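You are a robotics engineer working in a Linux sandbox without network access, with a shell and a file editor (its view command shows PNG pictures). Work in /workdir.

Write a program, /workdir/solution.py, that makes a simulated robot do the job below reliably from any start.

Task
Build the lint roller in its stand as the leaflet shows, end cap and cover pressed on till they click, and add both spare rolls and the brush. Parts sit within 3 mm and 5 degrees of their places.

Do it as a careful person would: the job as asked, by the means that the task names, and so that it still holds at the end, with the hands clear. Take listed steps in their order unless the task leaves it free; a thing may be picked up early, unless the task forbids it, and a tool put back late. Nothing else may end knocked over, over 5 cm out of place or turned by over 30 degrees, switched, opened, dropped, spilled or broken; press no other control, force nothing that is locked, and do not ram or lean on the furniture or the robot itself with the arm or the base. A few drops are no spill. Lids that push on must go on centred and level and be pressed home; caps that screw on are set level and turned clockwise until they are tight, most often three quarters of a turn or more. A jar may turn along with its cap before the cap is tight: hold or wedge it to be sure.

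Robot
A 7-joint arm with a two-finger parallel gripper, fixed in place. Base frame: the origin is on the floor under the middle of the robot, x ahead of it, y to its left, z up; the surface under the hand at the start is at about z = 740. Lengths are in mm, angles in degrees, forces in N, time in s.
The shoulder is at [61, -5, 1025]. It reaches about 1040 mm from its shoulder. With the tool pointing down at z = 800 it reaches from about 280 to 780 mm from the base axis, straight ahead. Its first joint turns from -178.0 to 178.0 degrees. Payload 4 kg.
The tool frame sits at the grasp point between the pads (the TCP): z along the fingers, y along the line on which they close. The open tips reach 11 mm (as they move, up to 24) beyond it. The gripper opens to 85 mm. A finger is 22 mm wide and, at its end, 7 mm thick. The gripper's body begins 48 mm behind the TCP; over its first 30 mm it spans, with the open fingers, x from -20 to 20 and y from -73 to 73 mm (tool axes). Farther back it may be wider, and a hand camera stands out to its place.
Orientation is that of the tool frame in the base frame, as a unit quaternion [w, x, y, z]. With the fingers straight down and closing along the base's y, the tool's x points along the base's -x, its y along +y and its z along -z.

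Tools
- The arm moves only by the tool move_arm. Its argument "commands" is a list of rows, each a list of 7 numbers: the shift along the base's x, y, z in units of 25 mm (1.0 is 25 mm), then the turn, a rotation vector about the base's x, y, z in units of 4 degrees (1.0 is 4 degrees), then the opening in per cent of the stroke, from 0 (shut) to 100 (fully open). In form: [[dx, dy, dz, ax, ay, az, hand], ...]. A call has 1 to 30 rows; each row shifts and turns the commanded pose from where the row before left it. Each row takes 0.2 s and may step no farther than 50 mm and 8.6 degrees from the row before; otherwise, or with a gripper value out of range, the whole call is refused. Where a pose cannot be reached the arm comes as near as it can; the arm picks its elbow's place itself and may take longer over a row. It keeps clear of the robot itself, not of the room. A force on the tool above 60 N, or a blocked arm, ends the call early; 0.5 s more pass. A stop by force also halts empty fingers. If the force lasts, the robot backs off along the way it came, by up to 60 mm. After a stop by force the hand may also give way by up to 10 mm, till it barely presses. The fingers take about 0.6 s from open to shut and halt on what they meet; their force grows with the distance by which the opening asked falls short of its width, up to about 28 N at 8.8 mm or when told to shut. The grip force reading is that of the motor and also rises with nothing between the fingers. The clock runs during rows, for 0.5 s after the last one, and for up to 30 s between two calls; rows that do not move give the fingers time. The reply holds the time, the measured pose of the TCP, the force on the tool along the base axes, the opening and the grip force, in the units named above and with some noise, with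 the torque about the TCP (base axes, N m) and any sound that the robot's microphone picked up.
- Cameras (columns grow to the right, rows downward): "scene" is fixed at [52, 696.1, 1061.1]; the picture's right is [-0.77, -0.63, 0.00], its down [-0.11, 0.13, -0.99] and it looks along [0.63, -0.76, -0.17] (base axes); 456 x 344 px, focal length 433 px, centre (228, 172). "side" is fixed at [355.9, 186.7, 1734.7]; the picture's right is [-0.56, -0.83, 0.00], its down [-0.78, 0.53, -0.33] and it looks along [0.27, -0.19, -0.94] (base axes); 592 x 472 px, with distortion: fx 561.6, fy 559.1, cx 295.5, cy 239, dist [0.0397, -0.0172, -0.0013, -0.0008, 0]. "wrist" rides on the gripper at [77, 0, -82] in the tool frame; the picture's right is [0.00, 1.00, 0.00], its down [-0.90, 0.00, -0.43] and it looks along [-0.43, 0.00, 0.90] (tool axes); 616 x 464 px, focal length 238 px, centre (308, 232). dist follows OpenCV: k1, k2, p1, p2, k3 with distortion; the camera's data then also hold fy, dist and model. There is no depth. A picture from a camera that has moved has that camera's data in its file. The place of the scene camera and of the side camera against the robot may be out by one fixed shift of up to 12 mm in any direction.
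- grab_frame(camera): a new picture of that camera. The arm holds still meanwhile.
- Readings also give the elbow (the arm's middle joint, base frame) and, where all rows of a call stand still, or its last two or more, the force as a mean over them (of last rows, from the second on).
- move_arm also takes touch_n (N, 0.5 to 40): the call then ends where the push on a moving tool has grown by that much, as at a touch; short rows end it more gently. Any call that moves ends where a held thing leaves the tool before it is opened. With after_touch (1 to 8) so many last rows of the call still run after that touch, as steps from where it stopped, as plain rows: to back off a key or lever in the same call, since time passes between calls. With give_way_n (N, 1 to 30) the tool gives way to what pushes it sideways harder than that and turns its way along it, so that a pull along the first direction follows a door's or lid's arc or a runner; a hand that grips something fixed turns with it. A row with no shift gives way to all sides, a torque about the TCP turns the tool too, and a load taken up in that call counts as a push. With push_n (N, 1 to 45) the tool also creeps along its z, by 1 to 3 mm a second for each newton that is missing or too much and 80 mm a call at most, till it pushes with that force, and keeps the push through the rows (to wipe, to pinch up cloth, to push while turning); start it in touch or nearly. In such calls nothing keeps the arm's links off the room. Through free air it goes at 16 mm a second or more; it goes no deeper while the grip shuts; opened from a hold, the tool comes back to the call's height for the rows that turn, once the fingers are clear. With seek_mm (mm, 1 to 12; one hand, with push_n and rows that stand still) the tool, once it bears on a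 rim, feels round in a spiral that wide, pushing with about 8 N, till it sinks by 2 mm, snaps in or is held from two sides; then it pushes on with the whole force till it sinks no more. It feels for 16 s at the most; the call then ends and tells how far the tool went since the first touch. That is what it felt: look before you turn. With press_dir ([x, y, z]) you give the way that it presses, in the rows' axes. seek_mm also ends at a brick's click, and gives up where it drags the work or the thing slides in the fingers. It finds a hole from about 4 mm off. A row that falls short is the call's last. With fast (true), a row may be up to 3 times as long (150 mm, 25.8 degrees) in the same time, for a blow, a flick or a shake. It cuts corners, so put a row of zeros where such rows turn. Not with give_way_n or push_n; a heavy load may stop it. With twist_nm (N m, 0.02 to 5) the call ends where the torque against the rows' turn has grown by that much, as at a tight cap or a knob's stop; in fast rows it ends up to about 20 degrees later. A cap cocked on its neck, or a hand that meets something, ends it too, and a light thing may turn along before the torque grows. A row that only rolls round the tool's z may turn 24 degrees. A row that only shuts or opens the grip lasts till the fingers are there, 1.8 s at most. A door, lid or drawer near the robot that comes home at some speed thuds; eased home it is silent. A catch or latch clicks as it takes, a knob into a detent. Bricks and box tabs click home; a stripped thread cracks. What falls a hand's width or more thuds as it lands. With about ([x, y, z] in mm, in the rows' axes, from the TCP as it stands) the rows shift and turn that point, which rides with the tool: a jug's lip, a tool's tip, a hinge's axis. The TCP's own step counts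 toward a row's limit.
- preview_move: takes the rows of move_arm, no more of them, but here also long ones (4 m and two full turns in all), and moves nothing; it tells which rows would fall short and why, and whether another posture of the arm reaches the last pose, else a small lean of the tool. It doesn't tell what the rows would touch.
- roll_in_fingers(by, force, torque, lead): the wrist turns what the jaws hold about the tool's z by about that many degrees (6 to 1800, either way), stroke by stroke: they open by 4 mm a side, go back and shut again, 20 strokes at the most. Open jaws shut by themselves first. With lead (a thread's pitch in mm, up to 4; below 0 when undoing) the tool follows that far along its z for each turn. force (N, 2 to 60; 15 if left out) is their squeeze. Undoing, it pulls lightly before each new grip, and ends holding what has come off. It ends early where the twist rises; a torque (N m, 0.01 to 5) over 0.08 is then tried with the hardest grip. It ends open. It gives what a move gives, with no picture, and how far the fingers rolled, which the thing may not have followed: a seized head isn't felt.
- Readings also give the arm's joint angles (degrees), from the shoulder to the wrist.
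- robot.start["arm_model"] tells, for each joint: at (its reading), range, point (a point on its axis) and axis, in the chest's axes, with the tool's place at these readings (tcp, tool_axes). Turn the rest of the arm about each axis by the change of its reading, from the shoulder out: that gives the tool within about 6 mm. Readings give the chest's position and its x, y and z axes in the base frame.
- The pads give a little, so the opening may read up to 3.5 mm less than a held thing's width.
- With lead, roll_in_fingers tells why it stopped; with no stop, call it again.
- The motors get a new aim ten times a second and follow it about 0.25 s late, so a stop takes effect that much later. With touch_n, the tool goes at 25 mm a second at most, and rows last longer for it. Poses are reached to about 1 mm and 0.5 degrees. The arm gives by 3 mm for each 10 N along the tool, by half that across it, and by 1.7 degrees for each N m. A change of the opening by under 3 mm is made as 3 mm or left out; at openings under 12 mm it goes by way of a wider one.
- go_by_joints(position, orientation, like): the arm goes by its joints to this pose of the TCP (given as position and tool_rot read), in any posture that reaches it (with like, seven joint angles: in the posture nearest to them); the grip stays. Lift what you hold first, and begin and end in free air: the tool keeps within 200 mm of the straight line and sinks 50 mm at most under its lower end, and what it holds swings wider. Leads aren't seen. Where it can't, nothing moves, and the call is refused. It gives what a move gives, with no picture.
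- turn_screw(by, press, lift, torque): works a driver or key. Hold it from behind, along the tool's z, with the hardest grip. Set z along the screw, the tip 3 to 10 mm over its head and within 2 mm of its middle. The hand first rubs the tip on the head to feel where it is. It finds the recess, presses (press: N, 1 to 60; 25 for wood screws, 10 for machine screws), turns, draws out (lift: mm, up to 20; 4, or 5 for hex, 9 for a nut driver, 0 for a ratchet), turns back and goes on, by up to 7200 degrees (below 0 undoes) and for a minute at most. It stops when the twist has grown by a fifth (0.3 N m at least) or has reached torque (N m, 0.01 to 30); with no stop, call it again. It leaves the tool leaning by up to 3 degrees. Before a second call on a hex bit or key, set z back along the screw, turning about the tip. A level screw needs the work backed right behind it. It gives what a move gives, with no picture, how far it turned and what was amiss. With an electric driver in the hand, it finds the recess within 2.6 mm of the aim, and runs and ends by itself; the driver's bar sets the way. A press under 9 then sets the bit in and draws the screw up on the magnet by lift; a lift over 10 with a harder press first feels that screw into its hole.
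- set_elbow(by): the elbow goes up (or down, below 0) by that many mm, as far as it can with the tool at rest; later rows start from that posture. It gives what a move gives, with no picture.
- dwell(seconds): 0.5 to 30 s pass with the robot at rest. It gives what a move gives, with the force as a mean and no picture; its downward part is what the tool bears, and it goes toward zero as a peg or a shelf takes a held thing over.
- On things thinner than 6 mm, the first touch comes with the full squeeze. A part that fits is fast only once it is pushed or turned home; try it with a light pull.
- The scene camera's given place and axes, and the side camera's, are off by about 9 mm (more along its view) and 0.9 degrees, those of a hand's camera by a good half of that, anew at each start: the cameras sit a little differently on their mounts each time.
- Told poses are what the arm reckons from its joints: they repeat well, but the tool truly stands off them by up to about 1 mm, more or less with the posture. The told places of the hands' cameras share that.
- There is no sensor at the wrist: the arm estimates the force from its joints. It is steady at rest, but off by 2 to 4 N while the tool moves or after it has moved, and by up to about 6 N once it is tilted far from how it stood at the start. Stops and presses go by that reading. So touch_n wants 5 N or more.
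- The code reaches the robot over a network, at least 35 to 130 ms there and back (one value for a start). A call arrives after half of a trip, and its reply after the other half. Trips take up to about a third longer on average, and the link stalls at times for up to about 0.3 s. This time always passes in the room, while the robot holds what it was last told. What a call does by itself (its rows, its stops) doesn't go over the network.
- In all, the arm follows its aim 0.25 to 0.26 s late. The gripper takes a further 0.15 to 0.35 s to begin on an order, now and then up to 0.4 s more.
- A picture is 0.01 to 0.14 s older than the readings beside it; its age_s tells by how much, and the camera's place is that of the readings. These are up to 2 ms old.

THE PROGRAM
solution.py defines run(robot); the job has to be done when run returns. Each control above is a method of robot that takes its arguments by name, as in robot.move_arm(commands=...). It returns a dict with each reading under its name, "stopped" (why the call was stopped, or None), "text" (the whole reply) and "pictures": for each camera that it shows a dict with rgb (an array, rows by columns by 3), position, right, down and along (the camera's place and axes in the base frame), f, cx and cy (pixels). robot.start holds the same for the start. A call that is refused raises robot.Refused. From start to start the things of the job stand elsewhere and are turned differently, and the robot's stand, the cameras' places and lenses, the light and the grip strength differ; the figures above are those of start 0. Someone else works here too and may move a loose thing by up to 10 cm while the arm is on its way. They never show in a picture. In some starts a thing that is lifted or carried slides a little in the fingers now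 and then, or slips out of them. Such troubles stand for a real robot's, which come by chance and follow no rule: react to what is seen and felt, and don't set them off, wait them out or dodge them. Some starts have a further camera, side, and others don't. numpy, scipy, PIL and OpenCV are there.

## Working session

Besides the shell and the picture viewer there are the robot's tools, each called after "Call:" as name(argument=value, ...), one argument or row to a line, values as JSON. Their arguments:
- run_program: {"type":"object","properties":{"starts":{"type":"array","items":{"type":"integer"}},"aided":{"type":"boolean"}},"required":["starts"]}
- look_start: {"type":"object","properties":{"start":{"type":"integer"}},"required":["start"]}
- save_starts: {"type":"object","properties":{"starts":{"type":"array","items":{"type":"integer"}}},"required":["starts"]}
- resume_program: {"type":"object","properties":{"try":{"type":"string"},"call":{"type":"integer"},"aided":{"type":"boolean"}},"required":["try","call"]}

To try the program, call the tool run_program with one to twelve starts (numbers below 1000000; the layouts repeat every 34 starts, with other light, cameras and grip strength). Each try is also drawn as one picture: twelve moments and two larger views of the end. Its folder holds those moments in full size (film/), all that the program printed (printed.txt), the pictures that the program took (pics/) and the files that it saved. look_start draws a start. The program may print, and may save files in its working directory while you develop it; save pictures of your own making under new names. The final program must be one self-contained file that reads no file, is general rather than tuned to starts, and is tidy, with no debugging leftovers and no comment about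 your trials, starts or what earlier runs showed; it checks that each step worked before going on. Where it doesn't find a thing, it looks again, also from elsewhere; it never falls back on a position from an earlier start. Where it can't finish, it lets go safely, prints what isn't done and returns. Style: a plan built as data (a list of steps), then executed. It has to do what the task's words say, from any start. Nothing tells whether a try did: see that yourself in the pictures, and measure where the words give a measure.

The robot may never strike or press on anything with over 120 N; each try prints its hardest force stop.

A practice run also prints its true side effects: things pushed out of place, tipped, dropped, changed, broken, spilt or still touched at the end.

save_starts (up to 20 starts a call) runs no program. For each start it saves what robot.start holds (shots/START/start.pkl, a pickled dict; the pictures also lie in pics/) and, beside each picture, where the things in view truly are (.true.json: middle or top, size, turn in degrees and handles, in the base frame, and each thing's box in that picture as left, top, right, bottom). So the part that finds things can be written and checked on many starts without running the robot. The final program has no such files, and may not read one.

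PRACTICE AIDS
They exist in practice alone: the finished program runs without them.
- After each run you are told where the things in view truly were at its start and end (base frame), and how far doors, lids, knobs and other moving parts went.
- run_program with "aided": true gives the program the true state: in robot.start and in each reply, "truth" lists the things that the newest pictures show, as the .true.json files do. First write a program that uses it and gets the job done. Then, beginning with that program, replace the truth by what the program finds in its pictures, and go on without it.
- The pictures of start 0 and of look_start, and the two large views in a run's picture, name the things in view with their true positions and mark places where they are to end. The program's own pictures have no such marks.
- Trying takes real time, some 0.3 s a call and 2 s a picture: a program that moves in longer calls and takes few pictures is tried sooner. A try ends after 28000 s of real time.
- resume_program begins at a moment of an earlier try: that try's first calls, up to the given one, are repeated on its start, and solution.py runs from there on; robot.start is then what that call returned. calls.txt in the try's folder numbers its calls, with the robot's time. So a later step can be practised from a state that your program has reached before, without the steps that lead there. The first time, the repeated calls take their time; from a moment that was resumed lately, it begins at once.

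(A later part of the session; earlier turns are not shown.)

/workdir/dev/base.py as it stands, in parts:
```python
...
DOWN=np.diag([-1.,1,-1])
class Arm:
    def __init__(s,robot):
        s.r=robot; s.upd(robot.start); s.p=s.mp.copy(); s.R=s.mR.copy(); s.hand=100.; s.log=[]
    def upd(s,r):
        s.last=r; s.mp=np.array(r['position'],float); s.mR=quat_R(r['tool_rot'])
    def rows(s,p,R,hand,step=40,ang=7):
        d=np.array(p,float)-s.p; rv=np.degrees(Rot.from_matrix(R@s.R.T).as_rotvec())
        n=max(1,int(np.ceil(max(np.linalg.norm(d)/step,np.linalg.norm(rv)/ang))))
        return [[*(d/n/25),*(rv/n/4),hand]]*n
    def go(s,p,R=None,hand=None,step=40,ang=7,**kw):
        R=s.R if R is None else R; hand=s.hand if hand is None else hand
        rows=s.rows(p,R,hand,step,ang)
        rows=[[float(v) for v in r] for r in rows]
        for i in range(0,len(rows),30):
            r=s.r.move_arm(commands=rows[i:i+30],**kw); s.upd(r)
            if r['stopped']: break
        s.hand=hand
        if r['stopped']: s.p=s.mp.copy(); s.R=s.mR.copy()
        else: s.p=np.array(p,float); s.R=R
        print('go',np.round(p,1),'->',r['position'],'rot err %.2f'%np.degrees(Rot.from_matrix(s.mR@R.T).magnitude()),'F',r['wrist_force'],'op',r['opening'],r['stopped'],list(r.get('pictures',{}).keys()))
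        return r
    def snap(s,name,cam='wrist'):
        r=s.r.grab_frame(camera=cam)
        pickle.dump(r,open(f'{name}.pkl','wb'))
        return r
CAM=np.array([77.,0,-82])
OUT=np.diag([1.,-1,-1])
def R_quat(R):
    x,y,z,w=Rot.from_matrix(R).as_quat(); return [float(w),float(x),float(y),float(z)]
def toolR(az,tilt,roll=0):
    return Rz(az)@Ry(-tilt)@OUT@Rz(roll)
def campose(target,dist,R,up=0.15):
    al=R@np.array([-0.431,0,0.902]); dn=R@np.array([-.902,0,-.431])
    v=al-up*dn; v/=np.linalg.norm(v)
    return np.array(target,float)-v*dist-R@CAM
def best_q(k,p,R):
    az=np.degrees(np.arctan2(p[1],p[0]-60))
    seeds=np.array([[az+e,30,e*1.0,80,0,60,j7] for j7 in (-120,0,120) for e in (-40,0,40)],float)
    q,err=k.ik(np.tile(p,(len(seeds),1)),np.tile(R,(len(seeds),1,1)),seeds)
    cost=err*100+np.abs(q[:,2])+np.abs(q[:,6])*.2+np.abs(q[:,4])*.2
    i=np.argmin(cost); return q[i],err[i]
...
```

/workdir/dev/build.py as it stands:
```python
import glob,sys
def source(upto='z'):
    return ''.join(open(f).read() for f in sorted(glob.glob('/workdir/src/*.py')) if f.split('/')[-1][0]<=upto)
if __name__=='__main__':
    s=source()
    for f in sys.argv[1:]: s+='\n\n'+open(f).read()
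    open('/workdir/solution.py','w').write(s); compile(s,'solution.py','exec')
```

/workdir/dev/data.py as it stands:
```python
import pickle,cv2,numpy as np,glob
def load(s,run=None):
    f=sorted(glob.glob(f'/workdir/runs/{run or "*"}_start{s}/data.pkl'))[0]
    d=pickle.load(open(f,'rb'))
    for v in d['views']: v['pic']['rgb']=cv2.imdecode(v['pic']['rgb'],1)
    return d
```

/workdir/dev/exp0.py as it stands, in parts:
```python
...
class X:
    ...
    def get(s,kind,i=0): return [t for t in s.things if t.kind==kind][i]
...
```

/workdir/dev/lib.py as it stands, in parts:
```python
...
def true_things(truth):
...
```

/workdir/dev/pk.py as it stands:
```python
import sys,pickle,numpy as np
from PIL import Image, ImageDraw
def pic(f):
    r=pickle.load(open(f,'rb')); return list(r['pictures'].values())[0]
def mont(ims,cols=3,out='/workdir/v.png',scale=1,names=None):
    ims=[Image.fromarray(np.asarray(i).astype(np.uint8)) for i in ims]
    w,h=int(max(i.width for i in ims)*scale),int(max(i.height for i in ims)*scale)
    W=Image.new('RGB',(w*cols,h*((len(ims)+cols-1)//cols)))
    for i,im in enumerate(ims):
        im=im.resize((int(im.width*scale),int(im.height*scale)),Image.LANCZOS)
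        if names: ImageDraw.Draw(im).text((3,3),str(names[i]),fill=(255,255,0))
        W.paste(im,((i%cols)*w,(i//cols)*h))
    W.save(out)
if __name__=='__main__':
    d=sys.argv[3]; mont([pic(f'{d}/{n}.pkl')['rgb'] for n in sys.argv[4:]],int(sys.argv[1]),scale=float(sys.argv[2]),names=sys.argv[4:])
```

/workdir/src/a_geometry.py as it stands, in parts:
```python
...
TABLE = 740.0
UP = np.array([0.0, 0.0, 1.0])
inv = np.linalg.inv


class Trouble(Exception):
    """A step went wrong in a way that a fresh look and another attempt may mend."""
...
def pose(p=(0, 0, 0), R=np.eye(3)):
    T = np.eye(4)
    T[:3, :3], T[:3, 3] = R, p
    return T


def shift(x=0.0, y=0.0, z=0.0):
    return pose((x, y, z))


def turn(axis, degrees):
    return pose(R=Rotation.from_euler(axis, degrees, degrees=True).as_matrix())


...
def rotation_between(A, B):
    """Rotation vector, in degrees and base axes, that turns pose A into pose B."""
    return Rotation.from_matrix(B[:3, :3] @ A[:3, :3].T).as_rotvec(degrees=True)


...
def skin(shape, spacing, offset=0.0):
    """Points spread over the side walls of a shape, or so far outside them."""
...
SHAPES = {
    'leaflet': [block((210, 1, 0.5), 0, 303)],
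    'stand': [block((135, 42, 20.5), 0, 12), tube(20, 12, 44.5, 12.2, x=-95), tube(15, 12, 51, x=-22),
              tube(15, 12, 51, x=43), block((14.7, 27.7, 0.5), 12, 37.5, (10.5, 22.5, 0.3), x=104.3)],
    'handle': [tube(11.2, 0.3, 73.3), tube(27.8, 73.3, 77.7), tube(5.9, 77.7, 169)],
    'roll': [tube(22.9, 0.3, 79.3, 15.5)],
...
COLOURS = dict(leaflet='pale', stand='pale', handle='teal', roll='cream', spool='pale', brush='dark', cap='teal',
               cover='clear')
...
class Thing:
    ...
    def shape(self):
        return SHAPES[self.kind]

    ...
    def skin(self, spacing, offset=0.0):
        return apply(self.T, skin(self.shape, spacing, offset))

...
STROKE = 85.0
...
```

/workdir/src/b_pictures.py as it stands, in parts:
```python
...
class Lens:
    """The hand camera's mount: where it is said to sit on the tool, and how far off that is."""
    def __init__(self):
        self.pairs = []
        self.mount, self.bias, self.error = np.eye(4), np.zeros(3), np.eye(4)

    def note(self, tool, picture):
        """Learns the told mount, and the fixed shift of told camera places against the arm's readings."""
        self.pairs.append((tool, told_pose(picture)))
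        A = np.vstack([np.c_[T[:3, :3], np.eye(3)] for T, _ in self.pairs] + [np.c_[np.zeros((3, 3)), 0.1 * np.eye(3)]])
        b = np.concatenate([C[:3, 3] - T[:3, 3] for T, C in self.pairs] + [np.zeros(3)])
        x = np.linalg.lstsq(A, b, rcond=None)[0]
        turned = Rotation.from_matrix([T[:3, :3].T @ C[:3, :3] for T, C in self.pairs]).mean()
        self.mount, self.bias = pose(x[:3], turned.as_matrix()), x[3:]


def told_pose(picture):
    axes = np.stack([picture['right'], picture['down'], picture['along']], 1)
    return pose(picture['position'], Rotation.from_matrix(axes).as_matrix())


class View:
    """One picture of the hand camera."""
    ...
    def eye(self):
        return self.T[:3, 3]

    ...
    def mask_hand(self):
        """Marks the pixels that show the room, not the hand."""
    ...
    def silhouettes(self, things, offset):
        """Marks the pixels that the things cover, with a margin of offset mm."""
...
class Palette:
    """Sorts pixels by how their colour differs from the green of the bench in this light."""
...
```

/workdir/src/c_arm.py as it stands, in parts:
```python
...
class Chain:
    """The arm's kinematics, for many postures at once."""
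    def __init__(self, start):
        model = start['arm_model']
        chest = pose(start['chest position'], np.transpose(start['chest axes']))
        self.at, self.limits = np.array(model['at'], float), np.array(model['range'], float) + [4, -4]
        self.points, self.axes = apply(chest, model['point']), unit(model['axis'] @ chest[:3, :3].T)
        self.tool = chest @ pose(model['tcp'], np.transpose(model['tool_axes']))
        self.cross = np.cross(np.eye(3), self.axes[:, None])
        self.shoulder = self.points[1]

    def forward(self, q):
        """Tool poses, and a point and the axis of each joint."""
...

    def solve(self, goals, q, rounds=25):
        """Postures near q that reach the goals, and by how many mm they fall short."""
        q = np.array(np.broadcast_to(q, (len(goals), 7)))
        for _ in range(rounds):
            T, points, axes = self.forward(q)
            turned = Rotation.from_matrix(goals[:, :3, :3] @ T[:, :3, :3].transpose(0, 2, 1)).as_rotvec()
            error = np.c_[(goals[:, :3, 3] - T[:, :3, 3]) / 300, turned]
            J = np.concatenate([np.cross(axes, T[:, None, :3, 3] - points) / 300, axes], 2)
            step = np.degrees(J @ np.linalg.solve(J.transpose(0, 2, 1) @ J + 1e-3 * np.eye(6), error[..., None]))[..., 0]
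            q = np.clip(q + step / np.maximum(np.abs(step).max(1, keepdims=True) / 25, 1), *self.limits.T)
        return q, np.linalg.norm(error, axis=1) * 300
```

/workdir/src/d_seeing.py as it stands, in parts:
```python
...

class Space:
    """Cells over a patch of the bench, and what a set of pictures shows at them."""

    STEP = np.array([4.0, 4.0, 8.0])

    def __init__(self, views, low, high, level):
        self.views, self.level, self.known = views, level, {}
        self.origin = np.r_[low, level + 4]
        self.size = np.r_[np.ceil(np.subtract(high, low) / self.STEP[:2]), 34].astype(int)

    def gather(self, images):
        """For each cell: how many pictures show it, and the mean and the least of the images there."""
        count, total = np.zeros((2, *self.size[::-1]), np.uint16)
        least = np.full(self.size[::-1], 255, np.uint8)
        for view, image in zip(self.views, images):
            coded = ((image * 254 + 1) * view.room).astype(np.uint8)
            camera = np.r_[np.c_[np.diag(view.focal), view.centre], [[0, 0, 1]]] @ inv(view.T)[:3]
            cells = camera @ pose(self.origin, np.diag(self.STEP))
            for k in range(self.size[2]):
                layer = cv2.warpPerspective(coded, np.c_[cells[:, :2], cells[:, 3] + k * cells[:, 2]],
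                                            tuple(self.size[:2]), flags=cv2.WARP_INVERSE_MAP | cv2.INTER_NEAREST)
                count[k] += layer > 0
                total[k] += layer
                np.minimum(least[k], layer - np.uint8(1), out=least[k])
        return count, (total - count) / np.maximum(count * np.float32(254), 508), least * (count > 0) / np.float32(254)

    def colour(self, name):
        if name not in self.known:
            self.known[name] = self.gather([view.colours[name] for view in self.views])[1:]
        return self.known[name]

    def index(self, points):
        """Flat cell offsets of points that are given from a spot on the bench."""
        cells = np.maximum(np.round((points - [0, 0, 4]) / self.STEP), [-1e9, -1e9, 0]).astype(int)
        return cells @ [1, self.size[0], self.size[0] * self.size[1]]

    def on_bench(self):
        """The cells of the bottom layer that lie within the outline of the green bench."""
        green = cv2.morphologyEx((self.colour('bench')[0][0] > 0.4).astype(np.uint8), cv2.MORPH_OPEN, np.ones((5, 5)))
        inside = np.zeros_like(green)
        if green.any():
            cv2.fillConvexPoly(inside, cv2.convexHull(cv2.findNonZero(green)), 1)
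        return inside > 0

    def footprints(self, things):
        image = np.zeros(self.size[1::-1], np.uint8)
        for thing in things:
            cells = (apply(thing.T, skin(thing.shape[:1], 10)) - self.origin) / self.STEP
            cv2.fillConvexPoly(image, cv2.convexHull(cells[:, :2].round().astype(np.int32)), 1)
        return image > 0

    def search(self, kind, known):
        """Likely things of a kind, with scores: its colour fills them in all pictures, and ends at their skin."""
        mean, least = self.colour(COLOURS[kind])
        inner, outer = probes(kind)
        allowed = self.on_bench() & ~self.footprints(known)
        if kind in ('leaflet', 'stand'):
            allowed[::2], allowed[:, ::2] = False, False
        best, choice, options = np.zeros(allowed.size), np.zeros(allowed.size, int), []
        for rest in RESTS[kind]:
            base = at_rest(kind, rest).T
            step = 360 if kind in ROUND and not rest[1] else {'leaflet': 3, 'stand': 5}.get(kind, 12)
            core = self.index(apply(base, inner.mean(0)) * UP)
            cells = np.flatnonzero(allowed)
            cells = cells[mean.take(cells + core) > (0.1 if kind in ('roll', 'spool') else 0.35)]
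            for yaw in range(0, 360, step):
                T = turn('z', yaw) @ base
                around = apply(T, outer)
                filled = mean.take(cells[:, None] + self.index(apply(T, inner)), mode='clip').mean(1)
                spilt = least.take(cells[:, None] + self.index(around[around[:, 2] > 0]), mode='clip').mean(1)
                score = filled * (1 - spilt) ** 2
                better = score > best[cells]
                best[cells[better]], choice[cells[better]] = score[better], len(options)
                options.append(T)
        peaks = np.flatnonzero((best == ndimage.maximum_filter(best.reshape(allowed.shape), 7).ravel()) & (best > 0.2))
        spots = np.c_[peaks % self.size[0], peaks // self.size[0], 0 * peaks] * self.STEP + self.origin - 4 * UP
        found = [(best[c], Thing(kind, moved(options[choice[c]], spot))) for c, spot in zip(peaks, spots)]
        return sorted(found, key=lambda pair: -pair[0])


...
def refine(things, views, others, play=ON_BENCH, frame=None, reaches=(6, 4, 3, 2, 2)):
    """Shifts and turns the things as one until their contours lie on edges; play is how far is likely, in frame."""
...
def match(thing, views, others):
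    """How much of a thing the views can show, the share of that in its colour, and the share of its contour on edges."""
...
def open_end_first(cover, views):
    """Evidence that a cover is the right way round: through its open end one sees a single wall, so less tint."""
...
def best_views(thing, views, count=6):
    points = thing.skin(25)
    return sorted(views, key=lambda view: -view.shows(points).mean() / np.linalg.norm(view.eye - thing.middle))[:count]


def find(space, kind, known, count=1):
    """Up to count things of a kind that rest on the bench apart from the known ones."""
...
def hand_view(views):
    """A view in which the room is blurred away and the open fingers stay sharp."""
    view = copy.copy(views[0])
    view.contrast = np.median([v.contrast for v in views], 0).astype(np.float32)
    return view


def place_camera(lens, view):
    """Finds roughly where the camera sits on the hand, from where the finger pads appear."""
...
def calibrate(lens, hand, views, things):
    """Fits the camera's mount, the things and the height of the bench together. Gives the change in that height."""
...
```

```bash
cd /workdir
python3 - <<'E'
s=open('src/c_arm.py').read()
s=s.replace("np.array(model['range'], float) + [4, -4]","np.array(model['range'], float) + [5, -5]")
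s+='''

class Arm:
    """The robot's controls in terms of poses. Every move is reckoned from the measured pose."""

    def __init__(self, robot):
        self.robot, self.chain, self.lens = robot, Chain(robot.start), Lens()
        self.width, self.clicks = STROKE, 0
        self.note(robot.start)

    def note(self, reply):
        w, x, y, z = reply['tool_rot']
        self.T = pose(reply['position'], Rotation.from_quat([x, y, z, w]).as_matrix())
        self.q, self.opening = np.array(reply['joint angles'], float), reply['opening']
        self.force, self.stopped = np.array(reply['wrist_force'], float), reply['stopped'] or ''
        self.clicks += any(sound in str(reply.get('heard')) for sound in ('snap', 'click'))
        if 'left the tool' in self.stopped:
            raise Trouble('the part slipped out of the fingers')

    def step(self, by, turned=np.zeros(3), pace=25.0, **options):
        """Shifts and turns the tool at pace mm a row. Tells whether it went all the way."""
        count = int(max(np.linalg.norm(by) / pace, np.linalg.norm(turned) / 5)) + 1
        row = [*map(float, np.r_[by / 25, turned / 4] / count), float(min(100 * self.width / STROKE, 100))]
        for done in range(0, count, 30):
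            self.note(self.robot.move_arm(commands=[row] * min(30, count - done), **options))
            if self.stopped:
                return False
        return True

    def move(self, goal, **options):
        return self.step(goal[:3, 3] - self.T[:3, 3], rotation_between(self.T, goal), **options)

    def settle(self, goal):
        """Moves to a pose in free air and takes out what error is left."""
        for _ in range(3):
            if self.miss(goal) > 0.35 and not self.move(goal):
                raise Trouble('the hand met something on its way')
        if self.miss(goal) > 3:
            raise Trouble('the arm falls short of a pose')

    def miss(self, goal):
        return max(np.linalg.norm(goal[:3, 3] - self.T[:3, 3]), 1.5 * np.linalg.norm(rotation_between(self.T, goal)))

    def grip(self, width):
        self.width = width
        self.step(np.zeros(3))

    def feel(self, down):
        """Feels round for the way in, and slides on into it."""
        self.note(self.robot.move_arm(commands=[[0.0] * 6 + [100 * self.width / STROKE]] * 3, push_n=8, seek_mm=5,
                                      press_dir=down.tolist()))

    def swing(self, q, splits=2):
        """Goes to a posture by the joints, in pieces short enough to keep to the straight way between postures."""
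        pieces = int(np.abs(q - self.q).max() / 75) + 1
        for posture in np.linspace(self.q, q, pieces + 1)[1:]:
            T = self.chain.forward(posture[None])[0][0]
            x, y, z, w = Rotation.from_matrix(T[:3, :3]).as_quat().tolist()
            try:
                self.note(self.robot.go_by_joints(position=T[:3, 3].tolist(), orientation=[w, x, y, z],
                                                  like=posture.tolist()))
            except self.robot.Refused:
                if not splits:
                    raise Trouble('the arm finds no way to a posture') from None
                self.swing((self.q + posture) / 2, splits - 1)
                self.swing(posture, splits - 1)
            if self.stopped:
                raise Trouble('the arm met something on its way')

    def picture(self):
        picture = self.robot.grab_frame(camera='wrist')['pictures']['wrist']
        self.lens.note(self.T, picture)
        return View(picture, self.lens, self.opening)
'''
s=s.replace('''    def solve(self, goals, q, rounds=25):''','''    def postures(self, goals):
        """Elbow-up postures for the goals from several ways of holding the wrist, and their shortfalls."""
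        seeds = np.array([(0, 35, 0, 75, 0, bend, roll) for bend in (55, -45) for roll in (-115, 0, 115)], float)
        q = np.tile(seeds, (len(goals), 1, 1))
        q[:, :, 0] = self.bearing(goals[:, :3, 3] - 300 * goals[:, :3, 2])[:, None]
        q, short = self.solve(np.repeat(goals, len(seeds), 0), q.reshape(-1, 7), 30)
        return q.reshape(len(goals), -1, 7), short.reshape(len(goals), -1)

    def bearing(self, points):
        return np.degrees(np.arctan2(points[..., 1] - self.shoulder[1], points[..., 0] - self.shoulder[0]))

    def solve(self, goals, q, rounds=25):''')
open('src/c_arm.py','w').write(s)

s=open('src/b_pictures.py').read()
s=s.replace("""        self.pairs = []
""","""        self.pairs, self.calibrated = [], False
""").replace("""        self.pairs.append((tool, told_pose(picture)))
""","""        if self.calibrated:
            return
        self.pairs.append((tool, told_pose(picture)))
""")
open('src/b_pictures.py','w').write(s)

s=open('src/a_geometry.py').read()
s=s.replace("inv = np.linalg.inv\n","DOWNWARD = np.diag([1.0, -1.0, -1.0, 1.0])\ninv = np.linalg.inv\n")
open('src/a_geometry.py','w').write(s)

s=open('src/d_seeing.py').read()
old=s[s.index("class Space:"):s.index("    def colour(self, name):")]
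s=s.replace(old,'''class Space:
    """Cells over the bench, and what a set of pictures shows at them."""

    STEP = np.array([4.0, 4.0, 8.0])

    def __init__(self, views, level):
        self.views, self.level, self.known = views, level, {}
        eyes = np.array([view.eye[:2] for view in views])
        self.origin = np.r_[eyes.min(0) - 380, level + 4]
        self.size = np.r_[(np.ptp(eyes, axis=0) + 760) // self.STEP[:2], 1].astype(int)
        green = self.gather([view.colours['bench'] for view in views])[0][0] > 0.4
        green = cv2.morphologyEx(green.astype(np.uint8), cv2.MORPH_OPEN, np.ones((7, 7)))
        if not green.any():
            raise Trouble('the bench is not in sight')
        rim = cv2.convexHull(cv2.findNonZero(green))
        x, y, width, depth = cv2.boundingRect(rim)
        self.origin += np.array([x - 10, y - 10, 0]) * self.STEP
        self.size = np.array([width + 20, depth + 20, 34])
        self.bench = cv2.fillConvexPoly(np.zeros(self.size[1::-1], np.uint8), rim - [x - 10, y - 10], 1) > 0

    def gather(self, images):
        """For each cell, the mean and the least of the images at the pixels that show it."""
        count, total = np.zeros((2, *self.size[::-1]), np.uint16)
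        least = np.full(self.size[::-1], 255, np.uint8)
        for view, image in zip(self.views, images):
            coded = ((image * 254 + 1) * view.room).astype(np.uint8)
            camera = np.r_[np.c_[np.diag(view.focal), view.centre], [[0, 0, 1]]] @ inv(view.T)[:3]
            cells = camera @ pose(self.origin, np.diag(self.STEP))
            ahead = cells[2, 0] * np.arange(self.size[0]) + cells[2, 1] * np.arange(self.size[1])[:, None]
            for k in range(self.size[2]):
                plane = np.c_[cells[:, :2], cells[:, 3] + k * cells[:, 2]]
                layer = cv2.warpPerspective(coded, plane, tuple(self.size[:2]),
                                            flags=cv2.WARP_INVERSE_MAP | cv2.INTER_NEAREST) * (ahead > -plane[2, 2])
                count[k] += layer > 0
                total[k] += layer
                np.minimum(least[k], layer - np.uint8(1), out=least[k])
        return (total - count) / np.maximum(count * np.float32(254), 508), least * (count > 0) / np.float32(254)

''')
s=s.replace("for view in self.views])[1:]","for view in self.views])")
old=s[s.index("    def on_bench(self):"):s.index("    def footprints")]
s=s.replace(old,'')
s=s.replace("self.on_bench() &","self.bench &")
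s=s.replace("""        mean, least = self.colour(COLOURS[kind])
""","""        mean, least = self.colour(COLOURS[kind])
        mean = (3 * mean + least) / 4
""")
open('src/d_seeing.py','w').write(s)
E
cat > src/e_bench.py <<'E'


# ---------------------------------------------------------------- the bench

class Clutter:
    """Whatever else stands on the bench: the cells that no picture shows empty, piled up from its top."""

    def __init__(self, space, things):
        covered = [view.silhouettes(things, 3) for view in space.views]
        other = [1 - view.colours['bench'] for view in space.views]
        solid = space.gather([np.maximum(a, b) for a, b in zip(other, covered)])[0] > 0.9
        strange = space.gather([a * (1 - b) for a, b in zip(other, covered)])[0] > 0.3
        filled = solid & strange & ndimage.binary_erosion(space.bench, iterations=3)
        filled[0] = ndimage.binary_opening(filled[0], np.ones((3, 3)))
        for k in range(1, len(filled)):
            filled[k] &= filled[k - 1]
        self.standing = np.argwhere(filled[0])[:, ::-1] * space.STEP[:2] + space.origin[:2]
        filled[:2] |= ~space.bench
        self.origin, self.filled = space.origin, filled
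        self.gap = ndimage.distance_transform_edt(~filled, Space.STEP[::-1]).astype(np.float32)

    def distance(self, points):
        cells = ((points - self.origin) / Space.STEP).reshape(-1, 3).T[::-1]
        gap = ndimage.map_coordinates(self.gap, cells, order=1, mode='nearest')
        return (gap + np.maximum(cells[0] - len(self.gap) + 1, 0) * Space.STEP[2]).reshape(points.shape[:-1])


class Bench:
    """What is where: the stand with the parts built into it, the loose things, and the clutter."""

    def __init__(self, arm):
        self.arm, self.level, self.surveys = arm, TABLE, 0
        self.stand, self.built, self.loose, self.clutter, self.palette = None, [], [], None, None

    @property
    def things(self):
        return [*filter(None, [self.stand]), *self.built, *self.loose]

    def overlook(self, bearing, radius, tilt):
        """Takes a picture from high over the bench."""
        chain = self.arm.chain
        goal = (shift(*chain.shoulder[:2], TABLE + 320) @ turn('z', bearing) @ shift(radius) @ turn('y', -tilt) @ DOWNWARD)
        self.arm.swing(chain.solve(goal[None], [bearing, 20, 0, 85, 0, 45, 0], 40)[0][0])
        return self.arm.picture()

    def sweep(self):
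        """Pictures along the bench to both of its ends, each time from somewhat other places."""
        arm, views, bearings = self.arm, [], []
        phase = self.surveys * 0.382 % 1
        self.surveys += 1
        arm.step(UP * max(TABLE + 320 - arm.T[2, 3], 0))
        arm.grip(STROKE)
        first = arm.chain.bearing(arm.T[:3, 3]) + 18 * phase
        for way in (np.arange(first, -100, -18), np.arange(first + 18, 110, 18)):
            for bearing in way:
                views.append(self.overlook(bearing, 420 + 40 * phase, 28))
                Palette(views).paint(views[-1])
                if (views[-1].colours['bench'] * views[-1].room)[:, 270:346].mean() < 0.06:
                    break
                bearings.append(bearing)
        return views + [self.overlook(bearing - 9, 630 - 50 * phase, 20) for bearing in sorted(bearings)[:0:-1]]

    def paint(self, views):
        for view in views:
            view.mask_hand()
        self.palette = Palette(views)
        for view in views:
            self.palette.paint(view)
        return Space(views, self.level)

    def survey(self, wanted):
        """Looks over the whole bench and finds the stand and the wanted kinds of loose parts."""
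        views, lens = self.sweep(), self.arm.lens
        if not lens.calibrated:
            hand = hand_view(views)
            place_camera(lens, hand)
            space = self.paint(views)
            marks = space.search('roll', [])[:3] + space.search('handle', [])[:1]
            self.level = TABLE + calibrate(lens, hand, views, [thing for score, thing in marks if score > 0.5])
        space = self.paint(views)
        self.loose = find(space, 'leaflet', [])
        self.find_stand(space)
        for kind in SHAPES:
            if kind in wanted:
                self.loose += find(space, kind, self.things, wanted.count(kind))
        if not lens.calibrated:
            self.level += calibrate(lens, hand, views, [t for t in self.things if t.kind not in ('leaflet', 'cover')])
            lens.calibrated = len(self.loose) >= len(wanted) - 2
        self.clutter = Clutter(space, self.things)
        return views

    def find_stand(self, space):
        if self.stand:
            views = best_views(self.stand, space.views)
            refine([self.stand, *self.built], views, self.loose)
            if match(self.stand, views, self.things).edges > 0.6:
                return
        found = find(space, 'stand', self.loose)
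        if not found:
            raise Trouble('the stand is not to be seen')
        for part in self.built:
            part.T = found[0].T @ inv(self.stand.T) @ part.T
        self.stand = found[0]
E
cat > dev/rec.py <<'E'
import pickle as _pk, time as _time
class _Rec:
    """dev only: logs every call and reply"""
    def __init__(s, robot):
        s._r=robot; s.Refused=robot.Refused; s.start=robot.start; s._f=open('rec.pkl','wb'); s._put('start',{},robot.start); s.n=0; s.truth=robot.start.get('truth')
    def _put(s,name,kw,r):
        r=dict(r)
        if name=='start': r.pop('pictures')
        elif r.get('pictures'): r['pictures']={k:{**p,'rgb':cv2.imencode('.png',np.asarray(p['rgb']))[1]} for k,p in r['pictures'].items()}
        _pk.dump((name,kw,r),s._f); s._f.flush()
    def __getattr__(s,name):
        def call(**kw):
            try: r=getattr(s._r,name)(**kw)
            except s.Refused as e: s._put(name,kw,dict(refused=str(e))); raise
            s.n+=1; s._put(name,kw,r); s.truth=r.get('truth',s.truth)
            return r
        return call
_run=run
def run(robot): _run(_Rec(robot))
E
cat > dev/e3.py <<'E'
def run(robot):
    arm=Arm(robot); b=Bench(arm); v=b.sweep(); print(len(v))
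E
python3 dev/build.py dev/e3.py dev/rec.py
```

```text
(no output)
```

Call:
run_program(
  starts=[12,13,14,15,16,17,18,19,20,21,22,23],
  aided=true,
)

```text
start 12: the program ran to its end; ended at 37 s after 29 calls; force stops 0; side effects: none; picture: runs/014_start12/film.png
truly, at the start (base frame, mm): roller stand middle [630.0, -157.0, 767.0], turned -88.0 degrees; roller handle middle [746.0, 135.0, 825.0], turned 62.0 degrees; spool middle [739.0, -165.0, 781.0], turned 178.0 degrees; sticky roll middle [518.0, -318.0, 780.0], turned 122.0 degrees; sticky roll middle [561.0, -426.0, 780.0], turned -54.0 degrees; sticky roll middle [675.0, -356.0, 780.0], turned -160.0 degrees; clothes brush middle [538.0, -48.0, 795.0], turned 75.0 degrees; end cap middle [481.0, 89.0, 748.0], turned 1.0 degrees; roller cover middle [586.0, 164.0, 767.0], turned 72.0 degrees; handle block middle [690.0, 50.0, 755.0], turned -90.0 degrees; sock peg middle [527.0, 303.0, 779.0], turned -90.0 degrees; sock peg middle [583.0, 303.0, 779.0], turned -90.0 degrees; airer post middle [700.0, 295.0, 847.0], turned -90.0 degrees
truly, at the end (base frame, mm): roller stand middle [630.0, -157.0, 767.0], turned -88.0 degrees; roller handle middle [746.0, 135.0, 825.0], turned 62.0 degrees; spool middle [739.0, -165.0, 781.0], turned 178.0 degrees; sticky roll middle [518.0, -318.0, 780.0], turned 122.0 degrees; sticky roll middle [561.0, -426.0, 780.0], turned -54.0 degrees; sticky roll middle [675.0, -356.0, 780.0], turned -160.0 degrees; clothes brush middle [538.0, -48.0, 795.0], turned 75.0 degrees; end cap middle [481.0, 89.0, 748.0], turned 1.0 degrees; roller cover middle [586.0, 164.0, 767.0], turned 72.0 degrees; leaflet middle [885.0, -166.0,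 873.0], turned -90.0 degrees
13

start 13: the program ran to its end; ended at 34 s after 26 calls; force stops 0; side effects: none; picture: runs/014_start13/film.png
truly, at the start (base frame, mm): roller stand middle [765.0, -127.0, 767.0], turned -85.0 degrees; roller handle middle [722.0, 85.0, 825.0], turned 38.0 degrees; spool middle [640.0, 140.0, 781.0], turned 40.0 degrees; sticky roll middle [639.0, -231.0, 780.0], turned 98.0 degrees; sticky roll middle [616.0, -106.0, 780.0], turned 174.0 degrees; sticky roll middle [694.0, -324.0, 780.0], turned 98.0 degrees; clothes brush middle [602.0, 74.0, 795.0], turned -86.0 degrees; end cap middle [644.0, -8.0, 748.0], turned 73.0 degrees; roller cover middle [781.0, 212.0, 767.0], turned 140.0 degrees; sock peg middle [627.0, 353.0, 779.0], turned -90.0 degrees; sock peg middle [683.0, 353.0, 779.0], turned -90.0 degrees; sock peg middle [627.0, 405.0, 779.0], turned -90.0 degrees
truly, at the end (base frame, mm): roller stand middle [765.0, -127.0, 767.0], turned -85.0 degrees; roller handle middle [722.0, 85.0, 825.0], turned 38.0 degrees; spool middle [640.0, 140.0, 781.0], turned 40.0 degrees; sticky roll middle [639.0, -231.0, 780.0], turned 98.0 degrees; sticky roll middle [616.0, -106.0, 780.0], turned 174.0 degrees; sticky roll middle [694.0, -324.0, 780.0], turned 98.0 degrees; clothes brush middle [602.0, 74.0, 795.0], turned -86.0 degrees; end cap middle [644.0, -8.0, 748.0], turned 73.0 degrees; roller cover middle [781.0, 212.0, 767.0], turned 140.0 degrees; leaflet middle [966.0, -157.0, 873.0], turned -90.0 degrees
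11

start 14: the program ran to its end; ended at 34 s after 26 calls; force stops 0; side effects: none; picture: runs/014_start14/film.png
truly, at the start (base frame, mm): roller stand middle [678.0, 253.0, 767.0], turned -113.0 degrees; roller handle middle [606.0, 609.0, 825.0], turned 31.0 degrees; spool middle [504.0, 442.0, 781.0], turned -107.0 degrees; sticky roll middle [514.0, 172.0, 780.0], turned -131.0 degrees; sticky roll middle [622.0, 9.0, 780.0], turned 61.0 degrees; sticky roll middle [529.0, 67.0, 780.0], turned -148.0 degrees; clothes brush middle [745.0, 55.0, 795.0], turned -99.0 degrees; end cap middle [464.0, 288.0, 748.0], turned 31.0 degrees; roller cover middle [534.0, 297.0, 767.0], turned 95.0 degrees
truly, at the end (base frame, mm): roller stand middle [678.0, 253.0, 767.0], turned -113.0 degrees; roller handle middle [606.0, 609.0, 825.0], turned 31.0 degrees; spool middle [504.0, 442.0, 781.0], turned -107.0 degrees; sticky roll middle [514.0, 172.0, 780.0], turned -131.0 degrees; sticky roll middle [622.0, 9.0, 780.0], turned 61.0 degrees; sticky roll middle [529.0, 67.0, 780.0], turned -148.0 degrees; clothes brush middle [745.0, 55.0, 795.0], turned -99.0 degrees; end cap middle [464.0, 288.0, 748.0], turned 31.0 degrees; roller cover middle [534.0, 297.0, 767.0], turned 95.0 degrees; leaflet middle [885.0, 294.0, 873.0], turned -91.0 degrees
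11

start 15: the program ran to its end; ended at 37 s after 29 calls; force stops 0; side effects: none; picture: runs/014_start15/film.png
truly, at the start (base frame, mm): roller stand middle [639.0, 6.0, 767.0], turned 89.0 degrees; roller handle middle [525.0, 292.0, 825.0], turned 69.0 degrees; spool middle [622.0, 198.0, 781.0], turned 170.0 degrees; sticky roll middle [533.0, -54.0, 780.0], turned 0.0 degrees; sticky roll middle [501.0, -186.0, 780.0], turned 131.0 degrees; sticky roll middle [735.0, -236.0, 780.0], turned 175.0 degrees; clothes brush middle [718.0, -31.0, 795.0], turned 11.0 degrees; end cap middle [532.0, 20.0, 748.0], turned -49.0 degrees; roller cover middle [737.0, 119.0, 767.0], turned 61.0 degrees; handle block middle [690.0, 200.0, 755.0], turned -90.0 degrees
truly, at the end (base frame, mm): roller stand middle [639.0, 6.0, 767.0], turned 89.0 degrees; roller handle middle [525.0, 292.0, 825.0], turned 69.0 degrees; spool middle [622.0, 198.0, 781.0], turned 170.0 degrees; sticky roll middle [533.0, -54.0, 780.0], turned 0.0 degrees; sticky roll middle [501.0, -186.0, 780.0], turned 131.0 degrees; sticky roll middle [735.0, -236.0, 780.0], turned 175.0 degrees; clothes brush middle [718.0, -31.0, 795.0], turned 11.0 degrees; end cap middle [532.0, 20.0, 748.0], turned -49.0 degrees; roller cover middle [737.0, 119.0, 767.0], turned 61.0 degrees; leaflet middle [887.0, -10.0, 873.0], turned -90.0 degrees
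13

start 16: the program ran to its end; ended at 36 s after 30 calls; force stops 0; side effects: none; picture: runs/014_start16/film.png
truly, at the start (base frame, mm): roller stand middle [600.0, 140.0, 767.0], turned -90.0 degrees; roller handle middle [592.0, 510.0, 825.0], turned -90.0 degrees; spool middle [513.0, 297.0, 781.0], turned 58.0 degrees; sticky roll middle [513.0, -125.0, 780.0], turned 135.0 degrees; sticky roll middle [800.0, -142.0, 780.0], turned -19.0 degrees; sticky roll middle [687.0, 9.0, 780.0], turned -67.0 degrees; clothes brush middle [429.0, 172.0, 795.0], turned -122.0 degrees; end cap middle [494.0, 417.0, 748.0], turned 162.0 degrees; roller cover middle [510.0, 87.0, 767.0], turned -103.0 degrees; handle block middle [640.0, 350.0, 755.0], turned -90.0 degrees
truly, at the end (base frame, mm): roller stand middle [600.0, 140.0, 767.0], turned -90.0 degrees; roller handle middle [592.0, 510.0, 825.0], turned -90.0 degrees; spool middle [513.0, 297.0, 781.0], turned 58.0 degrees; sticky roll middle [513.0, -125.0, 780.0], turned 135.0 degrees; sticky roll middle [800.0, -142.0, 780.0], turned -19.0 degrees; sticky roll middle [687.0, 9.0, 780.0], turned -67.0 degrees; clothes brush middle [429.0, 172.0, 795.0], turned -122.0 degrees; end cap middle [494.0, 417.0, 748.0], turned 162.0 degrees; roller cover middle [510.0, 87.0, 767.0], turned -103.0 degrees; leaflet middle [841.0, 134.0, 873.0], turned -89.0 degrees
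13

start 17: the program ran to its end; ended at 39 s after 30 calls; force stops 0; side effects: none; picture: runs/014_start17/film.png
truly, at the start (base frame, mm): roller stand middle [625.0, -108.0, 767.0], turned -88.0 degrees; roller handle middle [626.0, 238.0, 825.0], turned -77.0 degrees; spool middle [541.0, -56.0, 781.0], turned 118.0 degrees; sticky roll middle [730.0, -321.0, 780.0], turned 33.0 degrees; sticky roll middle [600.0, -350.0, 780.0], turned -132.0 degrees; sticky roll middle [518.0, -204.0, 780.0], turned 28.0 degrees; clothes brush middle [498.0, -385.0, 795.0], turned -128.0 degrees; end cap middle [745.0, -143.0, 748.0], turned -54.0 degrees; roller cover middle [536.0, 105.0, 767.0], turned -117.0 degrees; sock peg middle [527.0, 353.0, 779.0], turned -90.0 degrees; sock peg middle [583.0, 353.0, 779.0], turned -90.0 degrees; sock peg middle [527.0, 405.0, 779.0], turned -90.0 degrees; sock peg middle [583.0, 405.0, 779.0], turned -90.0 degrees; peg block middle [555.0, 405.0, 758.0], turned -90.0 degrees; airer post middle [700.0, 345.0, 847.0], turned -90.0 degrees; sock peg middle [527.0, 457.0, 779.0], turned -90.0 degrees
truly, at the end (base frame, mm): roller stand middle [625.0, -108.0, 767.0], turned -88.0 degrees; roller handle middle [626.0, 238.0, 825.0], turned -77.0 degrees; spool middle [541.0, -56.0, 781.0], turned 118.0 degrees; sticky roll middle [730.0, -321.0, 780.0], turned 33.0 degrees; sticky roll middle [600.0, -350.0, 780.0], turned -132.0 degrees; sticky roll middle [518.0, -204.0, 780.0], turned 28.0 degrees; clothes brush middle [498.0, -385.0, 795.0], turned -128.0 degrees; end cap middle [745.0, -143.0, 748.0], turned -54.0 degrees; roller cover middle [536.0, 105.0, 767.0], turned -117.0 degrees
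13

start 18: the program ran to its end; ended at 29 s after 23 calls; force stops 0; side effects: none; picture: runs/014_start18/film.png
truly, at the start (base frame, mm): roller stand middle [512.0, 517.0, 767.0], turned 120.0 degrees; roller handle middle [246.0, 625.0, 825.0], turned 33.0 degrees; spool middle [373.0, 369.0, 781.0], turned -111.0 degrees; sticky roll middle [515.0, 289.0, 780.0], turned 1.0 degrees; sticky roll middle [672.0, 288.0, 780.0], turned -4.0 degrees; sticky roll middle [687.0, 390.0, 780.0], turned -147.0 degrees; clothes brush middle [309.0, 551.0, 795.0], turned 161.0 degrees; end cap middle [411.0, 422.0, 748.0], turned 58.0 degrees; roller cover middle [402.0, 837.0, 767.0], turned 6.0 degrees
truly, at the end (base frame, mm): roller stand middle [512.0, 517.0, 767.0], turned 120.0 degrees; roller handle middle [246.0, 625.0, 825.0], turned 33.0 degrees; spool middle [373.0, 369.0, 781.0], turned -111.0 degrees; sticky roll middle [515.0, 289.0, 780.0], turned 1.0 degrees; sticky roll middle [672.0, 288.0, 780.0], turned -4.0 degrees; sticky roll middle [687.0, 390.0, 780.0], turned -147.0 degrees; clothes brush middle [309.0, 551.0, 795.0], turned 161.0 degrees; end cap middle [411.0, 422.0, 748.0], turned 58.0 degrees; roller cover middle [402.0, 837.0, 767.0], turned 6.0 degrees; leaflet middle [659.0, 653.0, 873.0], turned -43.0 degrees
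10

start 19: the program ran to its end; ended at 39 s after 29 calls; force stops 0; side effects: none; picture: runs/014_start19/film.png
truly, at the start (base frame, mm): roller stand middle [627.0, -56.0, 767.0], turned -84.0 degrees; roller handle middle [787.0, 239.0, 825.0], turned -13.0 degrees; spool middle [512.0, -41.0, 781.0], turned 38.0 degrees; sticky roll middle [727.0, -168.0, 780.0], turned 167.0 degrees; sticky roll middle [524.0, -285.0, 780.0], turned 154.0 degrees; sticky roll middle [657.0, -251.0, 780.0], turned 155.0 degrees; clothes brush middle [733.0, -306.0, 795.0], turned 85.0 degrees; end cap middle [571.0, 148.0, 748.0], turned -132.0 degrees; roller cover middle [653.0, 271.0, 767.0], turned 24.0 degrees; handle block middle [690.0, 150.0, 755.0], turned -90.0 degrees
truly, at the end (base frame, mm): roller stand middle [627.0, -56.0, 767.0], turned -84.0 degrees; roller handle middle [787.0, 239.0, 825.0], turned -13.0 degrees; spool middle [512.0, -41.0, 781.0], turned 38.0 degrees; sticky roll middle [727.0, -168.0, 780.0], turned 167.0 degrees; sticky roll middle [524.0, -285.0, 780.0], turned 154.0 degrees; sticky roll middle [657.0, -251.0, 780.0], turned 155.0 degrees; clothes brush middle [733.0, -306.0, 795.0], turned 85.0 degrees; end cap middle [571.0, 148.0, 748.0], turned -132.0 degrees; roller cover middle [653.0, 271.0, 767.0], turned 24.0 degrees; leaflet middle [874.0, -75.0, 873.0], turned -92.0 degrees
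13

start 20: the program ran to its end; ended at 41 s after 30 calls; force stops 0; side effects: none; picture: runs/014_start20/film.png
truly, at the start (base frame, mm): roller stand middle [614.0, -58.0, 767.0], turned -91.0 degrees; roller handle middle [684.0, 207.0, 825.0], turned 40.0 degrees; spool middle [516.0, 19.0, 781.0], turned -155.0 degrees; sticky roll middle [506.0, -59.0, 780.0], turned -3.0 degrees; sticky roll middle [630.0, -301.0, 780.0], turned -67.0 degrees; sticky roll middle [744.0, -325.0, 780.0], turned -140.0 degrees; clothes brush middle [467.0, -289.0, 795.0], turned 106.0 degrees; end cap middle [468.0, 92.0, 748.0], turned -78.0 degrees; roller cover middle [521.0, 240.0, 767.0], turned -77.0 degrees; handle block middle [647.0, 160.0, 755.0], turned -94.0 degrees; leaflet middle [809.0, -65.0, 873.0], turned -91.0 degrees
truly, at the end (base frame, mm): roller stand middle [614.0, -58.0, 767.0], turned -91.0 degrees; roller handle middle [684.0, 207.0, 825.0], turned 40.0 degrees; spool middle [516.0, 19.0, 781.0], turned -155.0 degrees; sticky roll middle [506.0, -59.0, 780.0], turned -3.0 degrees; sticky roll middle [630.0, -301.0, 780.0], turned -67.0 degrees; sticky roll middle [744.0, -325.0, 780.0], turned -140.0 degrees; clothes brush middle [467.0, -289.0, 795.0], turned 106.0 degrees; end cap middle [468.0, 92.0, 748.0], turned -78.0 degrees; roller cover middle [521.0, 240.0, 767.0], turned -77.0 degrees; leaflet middle [809.0, -65.0, 873.0], turned -91.0 degrees
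13

start 21: the program ran to its end; ended at 34 s after 29 calls; force stops 0; side effects: none; picture: runs/014_start21/film.png
truly, at the start (base frame, mm): roller stand middle [600.0, -73.0, 767.0], turned -86.0 degrees; roller handle middle [498.0, 21.0, 825.0], turned 79.0 degrees; spool middle [595.0, 217.0, 781.0], turned 179.0 degrees; sticky roll middle [488.0, -154.0, 780.0], turned 90.0 degrees; sticky roll middle [756.0, -333.0, 780.0], turned -95.0 degrees; sticky roll middle [697.0, -187.0, 780.0], turned 15.0 degrees; clothes brush middle [508.0, -249.0, 795.0], turned 20.0 degrees; end cap middle [442.0, -72.0, 748.0], turned -6.0 degrees; roller cover middle [693.0, 263.0, 767.0], turned 67.0 degrees; leaflet middle [837.0, -60.0, 873.0], turned -90.0 degrees
truly, at the end (base frame, mm): roller stand middle [600.0, -73.0, 767.0], turned -86.0 degrees; roller handle middle [498.0, 21.0, 825.0], turned 79.0 degrees; spool middle [595.0, 217.0, 781.0], turned 179.0 degrees; sticky roll middle [488.0, -154.0, 780.0], turned 90.0 degrees; sticky roll middle [756.0, -333.0, 780.0], turned -95.0 degrees; sticky roll middle [697.0, -187.0, 780.0], turned 15.0 degrees; clothes brush middle [508.0, -249.0, 795.0], turned 20.0 degrees; end cap middle [442.0, -72.0, 748.0], turned -6.0 degrees; roller cover middle [693.0, 263.0, 767.0], turned 67.0 degrees; leaflet middle [837.0, -60.0, 873.0], turned -90.0 degrees
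13

start 22: the program ran to its end; ended at 39 s after 30 calls; force stops 0; side effects: none; picture: runs/014_start22/film.png
truly, at the start (base frame, mm): roller stand middle [700.0, 40.0, 767.0], turned -90.0 degrees; roller handle middle [767.0, 389.0, 825.0], turned 124.0 degrees; spool middle [594.0, -33.0, 781.0], turned 118.0 degrees; sticky roll middle [662.0, -207.0, 780.0], turned -139.0 degrees; sticky roll middle [540.0, -128.0, 780.0], turned -158.0 degrees; sticky roll middle [752.0, -233.0, 780.0], turned -121.0 degrees; clothes brush middle [648.0, 227.0, 795.0], turned 43.0 degrees; end cap middle [783.0, 73.0, 748.0], turned -171.0 degrees; roller cover middle [603.0, 357.0, 767.0], turned -171.0 degrees; sock peg middle [577.0, 503.0, 779.0], turned -90.0 degrees; sock peg middle [633.0, 503.0, 779.0], turned -90.0 degrees; sock peg middle [577.0, 555.0, 779.0], turned -90.0 degrees; handle block middle [740.0, 250.0, 755.0], turned -90.0 degrees; peg block middle [605.0, 555.0, 758.0], turned -90.0 degrees; sock peg middle [633.0, 555.0, 779.0], turned -90.0 degrees
truly, at the end (base frame, mm): roller stand middle [700.0, 40.0, 767.0], turned -90.0 degrees; roller handle middle [767.0, 389.0, 825.0], turned 124.0 degrees; spool middle [594.0, -33.0, 781.0], turned 118.0 degrees; sticky roll middle [662.0, -207.0, 780.0], turned -139.0 degrees; sticky roll middle [540.0, -128.0, 780.0], turned -158.0 degrees; sticky roll middle [752.0, -233.0, 780.0], turned -121.0 degrees; clothes brush middle [648.0, 227.0, 795.0], turned 43.0 degrees; end cap middle [783.0, 73.0, 748.0], turned -171.0 degrees; roller cover middle [603.0, 357.0, 767.0], turned -171.0 degrees
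13

start 23: the program ran to its end; ended at 35 s after 29 calls; force stops 0; side effects: none; picture: runs/014_start23/film.png
truly, at the start (base frame, mm): roller stand middle [621.0, -53.0, 767.0], turned -177.0 degrees; roller handle middle [641.0, 236.0, 825.0], turned 109.0 degrees; spool middle [681.0, 72.0, 781.0], turned 36.0 degrees; sticky roll middle [592.0, -279.0, 780.0], turned 28.0 degrees; sticky roll middle [670.0, -338.0, 780.0], turned 139.0 degrees; sticky roll middle [584.0, -152.0, 780.0], turned -166.0 degrees; clothes brush middle [499.0, -147.0, 795.0], turned -14.0 degrees; end cap middle [532.0, 237.0, 748.0], turned 13.0 degrees; roller cover middle [562.0, 90.0, 767.0], turned -54.0 degrees
truly, at the end (base frame, mm): roller stand middle [621.0, -53.0, 767.0], turned -177.0 degrees; roller handle middle [641.0, 236.0, 825.0], turned 109.0 degrees; spool middle [681.0, 72.0, 781.0], turned 36.0 degrees; sticky roll middle [592.0, -279.0, 780.0], turned 28.0 degrees; sticky roll middle [670.0, -338.0, 780.0], turned 139.0 degrees; sticky roll middle [584.0, -152.0, 780.0], turned -166.0 degrees; clothes brush middle [499.0, -147.0, 795.0], turned -14.0 degrees; end cap middle [532.0, 237.0, 748.0], turned 13.0 degrees; roller cover middle [562.0, 90.0, 767.0], turned -54.0 degrees; leaflet middle [895.0, -52.0, 873.0], turned -89.0 degrees
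13
```

```bash
cd /workdir/dev; cat > replay.py <<'E'
from lib import *
import glob
def records(folder):
    out=[]
    with open(f'{folder}/rec.pkl','rb') as f:
        while True:
            try: out.append(pickle.load(f))
            except EOFError: return out
class End(Exception): pass
class Replay:
    class Refused(Exception): pass
    def __init__(s,folder,strict=True):
        s.recs=records(folder if '/' in folder else '/workdir/runs/'+folder); s.start=s.recs[0][2]; s.i=0; s.truth=s.start.get('truth'); s.seen={}; s.n=0
    def __getattr__(s,name):
        def call(**kw):
            s.i+=1; s.n+=1
            if s.i>=len(s.recs): raise End('end')
            n,k,r=s.recs[s.i]
            if n!=name: raise End(f'diverged at {s.i}: {n} vs {name}')
            if 'refused' in r: raise s.Refused(r['refused'])
            r=dict(r); s.truth=r.get('truth',s.truth)
            for t in r.get('truth') or []: s.seen[(t['name'],tuple(np.round(np.array(t['centre'])/20)))]=t
            if r.get('pictures'): r['pictures']={k:{**p,'rgb':cv2.imdecode(p['rgb'],1)} for k,p in r['pictures'].items()}
            return r
        return call
def topmap(b,z=1.6):
    h=b.clutter.filled.sum(0)*8; im=cv2.applyColorMap(np.clip(h,0,255).astype(np.uint8),cv2.COLORMAP_TURBO)[...,::-1].copy()
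    im=cv2.resize(im,None,fx=z,fy=z,interpolation=cv2.INTER_NEAREST)
    for t in b.things:
        for u in ((t.skin(5)-b.clutter.origin)/Space.STEP+.5)*z:
            if 0<=u[1]<im.shape[0] and 0<=u[0]<im.shape[1]: im[int(u[1]),int(u[0])]=255
    return im.transpose(1,0,2)[::-1,::-1]
ALL=['handle','spool','roll','cap','cover','roll','roll','brush']
E
cat > t.py <<'E'
from replay import *
ims=[]
for f in sys.argv[1:]:
    R=Replay(f); arm=Arm(R); b=Bench(arm); t0=time.time(); V=b.survey(ALL); th=true_things(R.seen.values())
    print(f,'level %.1f'%b.level,end=' ')
    for t in b.things:
        if t.kind=='leaflet': print('leaf',end=' '); continue
        o=min([o for o in th if o.kind==t.kind],key=lambda o:np.linalg.norm(o.middle-t.middle))
        print('%s %.2f(%.1f)'%(t.kind[:3],match(t,best_views(t,V),b.things).edges,np.linalg.norm((o.T-t.T)[:2,3])),end=' ')
        if t.kind=='cover': print('ev %.3f'%open_end_first(t,V),end=' ')
    print(len(b.things),'%.0fs'%(time.time()-t0))
    ims.append(topmap(b)); pickle.dump((b.level,[(t.kind,t.T) for t in b.things],b.clutter.__dict__,R.start,arm.q),open(f'w{f.split("start")[1]}.pkl','wb'))
mont(ims,3,names=sys.argv[1:])
E
python3 t.py 014_start{12..23}
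```

```text
014_start12 level 740.0 sta 0.79(0.4) leaf han 0.84(0.7) rol 0.89(0.8) rol 0.92(0.8) rol 0.91(0.5) spo 0.80(0.7) bru 0.67(0.6) cap 0.93(0.1) cov 0.58(0.5) ev 0.033 10 12s
014_start13 level 740.3 sta 0.88(1.4) leaf han 0.91(0.7) rol 0.94(1.1) rol 0.96(1.3) rol 0.95(0.4) spo 0.92(0.9) bru 0.85(0.4) cap 0.98(0.5) cov 0.69(0.7) ev 0.054 10 10s
014_start14 level 740.2 sta 0.83(0.2) leaf han 0.88(1.1) rol 0.95(0.2) rol 0.94(0.8) rol 0.93(0.3) spo 0.93(0.9) bru 0.82(0.6) cap 0.93(0.4) cov 0.66(0.8) ev 0.051 10 10s
014_start15 level 740.3 sta 0.81(0.9) leaf han 0.88(0.9) rol 0.96(1.4) rol 0.95(0.2) rol 0.92(0.8) spo 0.91(0.7) bru 0.76(0.4) cap 0.93(0.5) cov 0.59(1.8) ev 0.020 10 11s
014_start16 level 739.7 sta 0.71(0.6) leaf han 0.74(0.5) rol 0.91(0.6) rol 0.88(0.2) rol 0.89(0.5) spo 0.83(0.3) cap 0.77(0.3) cov 0.62(1.2) ev 0.035 9 11s
014_start17 level 739.8 sta 0.86(0.5) leaf han 0.93(0.2) rol 0.95(0.6) rol 0.97(0.1) rol 0.96(0.1) spo 0.95(0.6) bru 0.88(0.7) cap 0.95(0.3) cov 0.76(1.0) ev 0.045 10 11s
014_start18 level 739.5 sta 0.79(0.5) leaf han 0.88(0.2) rol 0.91(0.4) rol 0.93(0.6) rol 0.90(0.1) spo 0.87(0.2) bru 0.75(0.5) cap 0.89(0.7) cov 0.51(0.0) ev 0.021 10 11s
014_start19 level 739.6 sta 0.81(0.7) leaf han 0.91(0.8) rol 0.94(0.7) rol 0.94(0.7) rol 0.90(1.1) spo 0.88(1.2) bru 0.75(0.7) cap 0.93(0.7) cov 0.64(0.5) ev 0.038 10 11s
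014_start20 level 739.7 sta 0.84(0.2) leaf han 0.83(0.6) rol 0.96(0.2) rol 0.93(0.8) rol 0.94(0.5) spo 0.92(0.4) bru 0.80(0.4) cap 0.94(0.5) cov 0.75(0.9) ev 0.031 10 11s
014_start21 level 739.9 sta 0.84(0.9) leaf han 0.91(0.6) rol 0.93(0.4) rol 0.93(0.7) rol 0.95(0.2) spo 0.96(0.3) bru 0.82(0.5) cap 0.95(0.3) cov 0.68(0.5) ev 0.028 10 11s
014_start22 level 740.1 sta 0.83(0.6) leaf han 0.86(0.7) rol 0.95(1.1) rol 0.92(0.9) rol 0.94(0.4) spo 0.92(0.1) bru 0.78(1.1) cap 0.94(0.8) cov 0.70(1.0) ev 0.024 10 10s
014_start23 level 739.3 sta 0.73(0.8) leaf han 0.77(0.5) rol 0.88(0.2) rol 0.84(0.1) rol 0.83(0.9) spo 0.79(0.4) cap 0.81(0.9) cov 0.66(0.7) ev 0.024 9 10s
```

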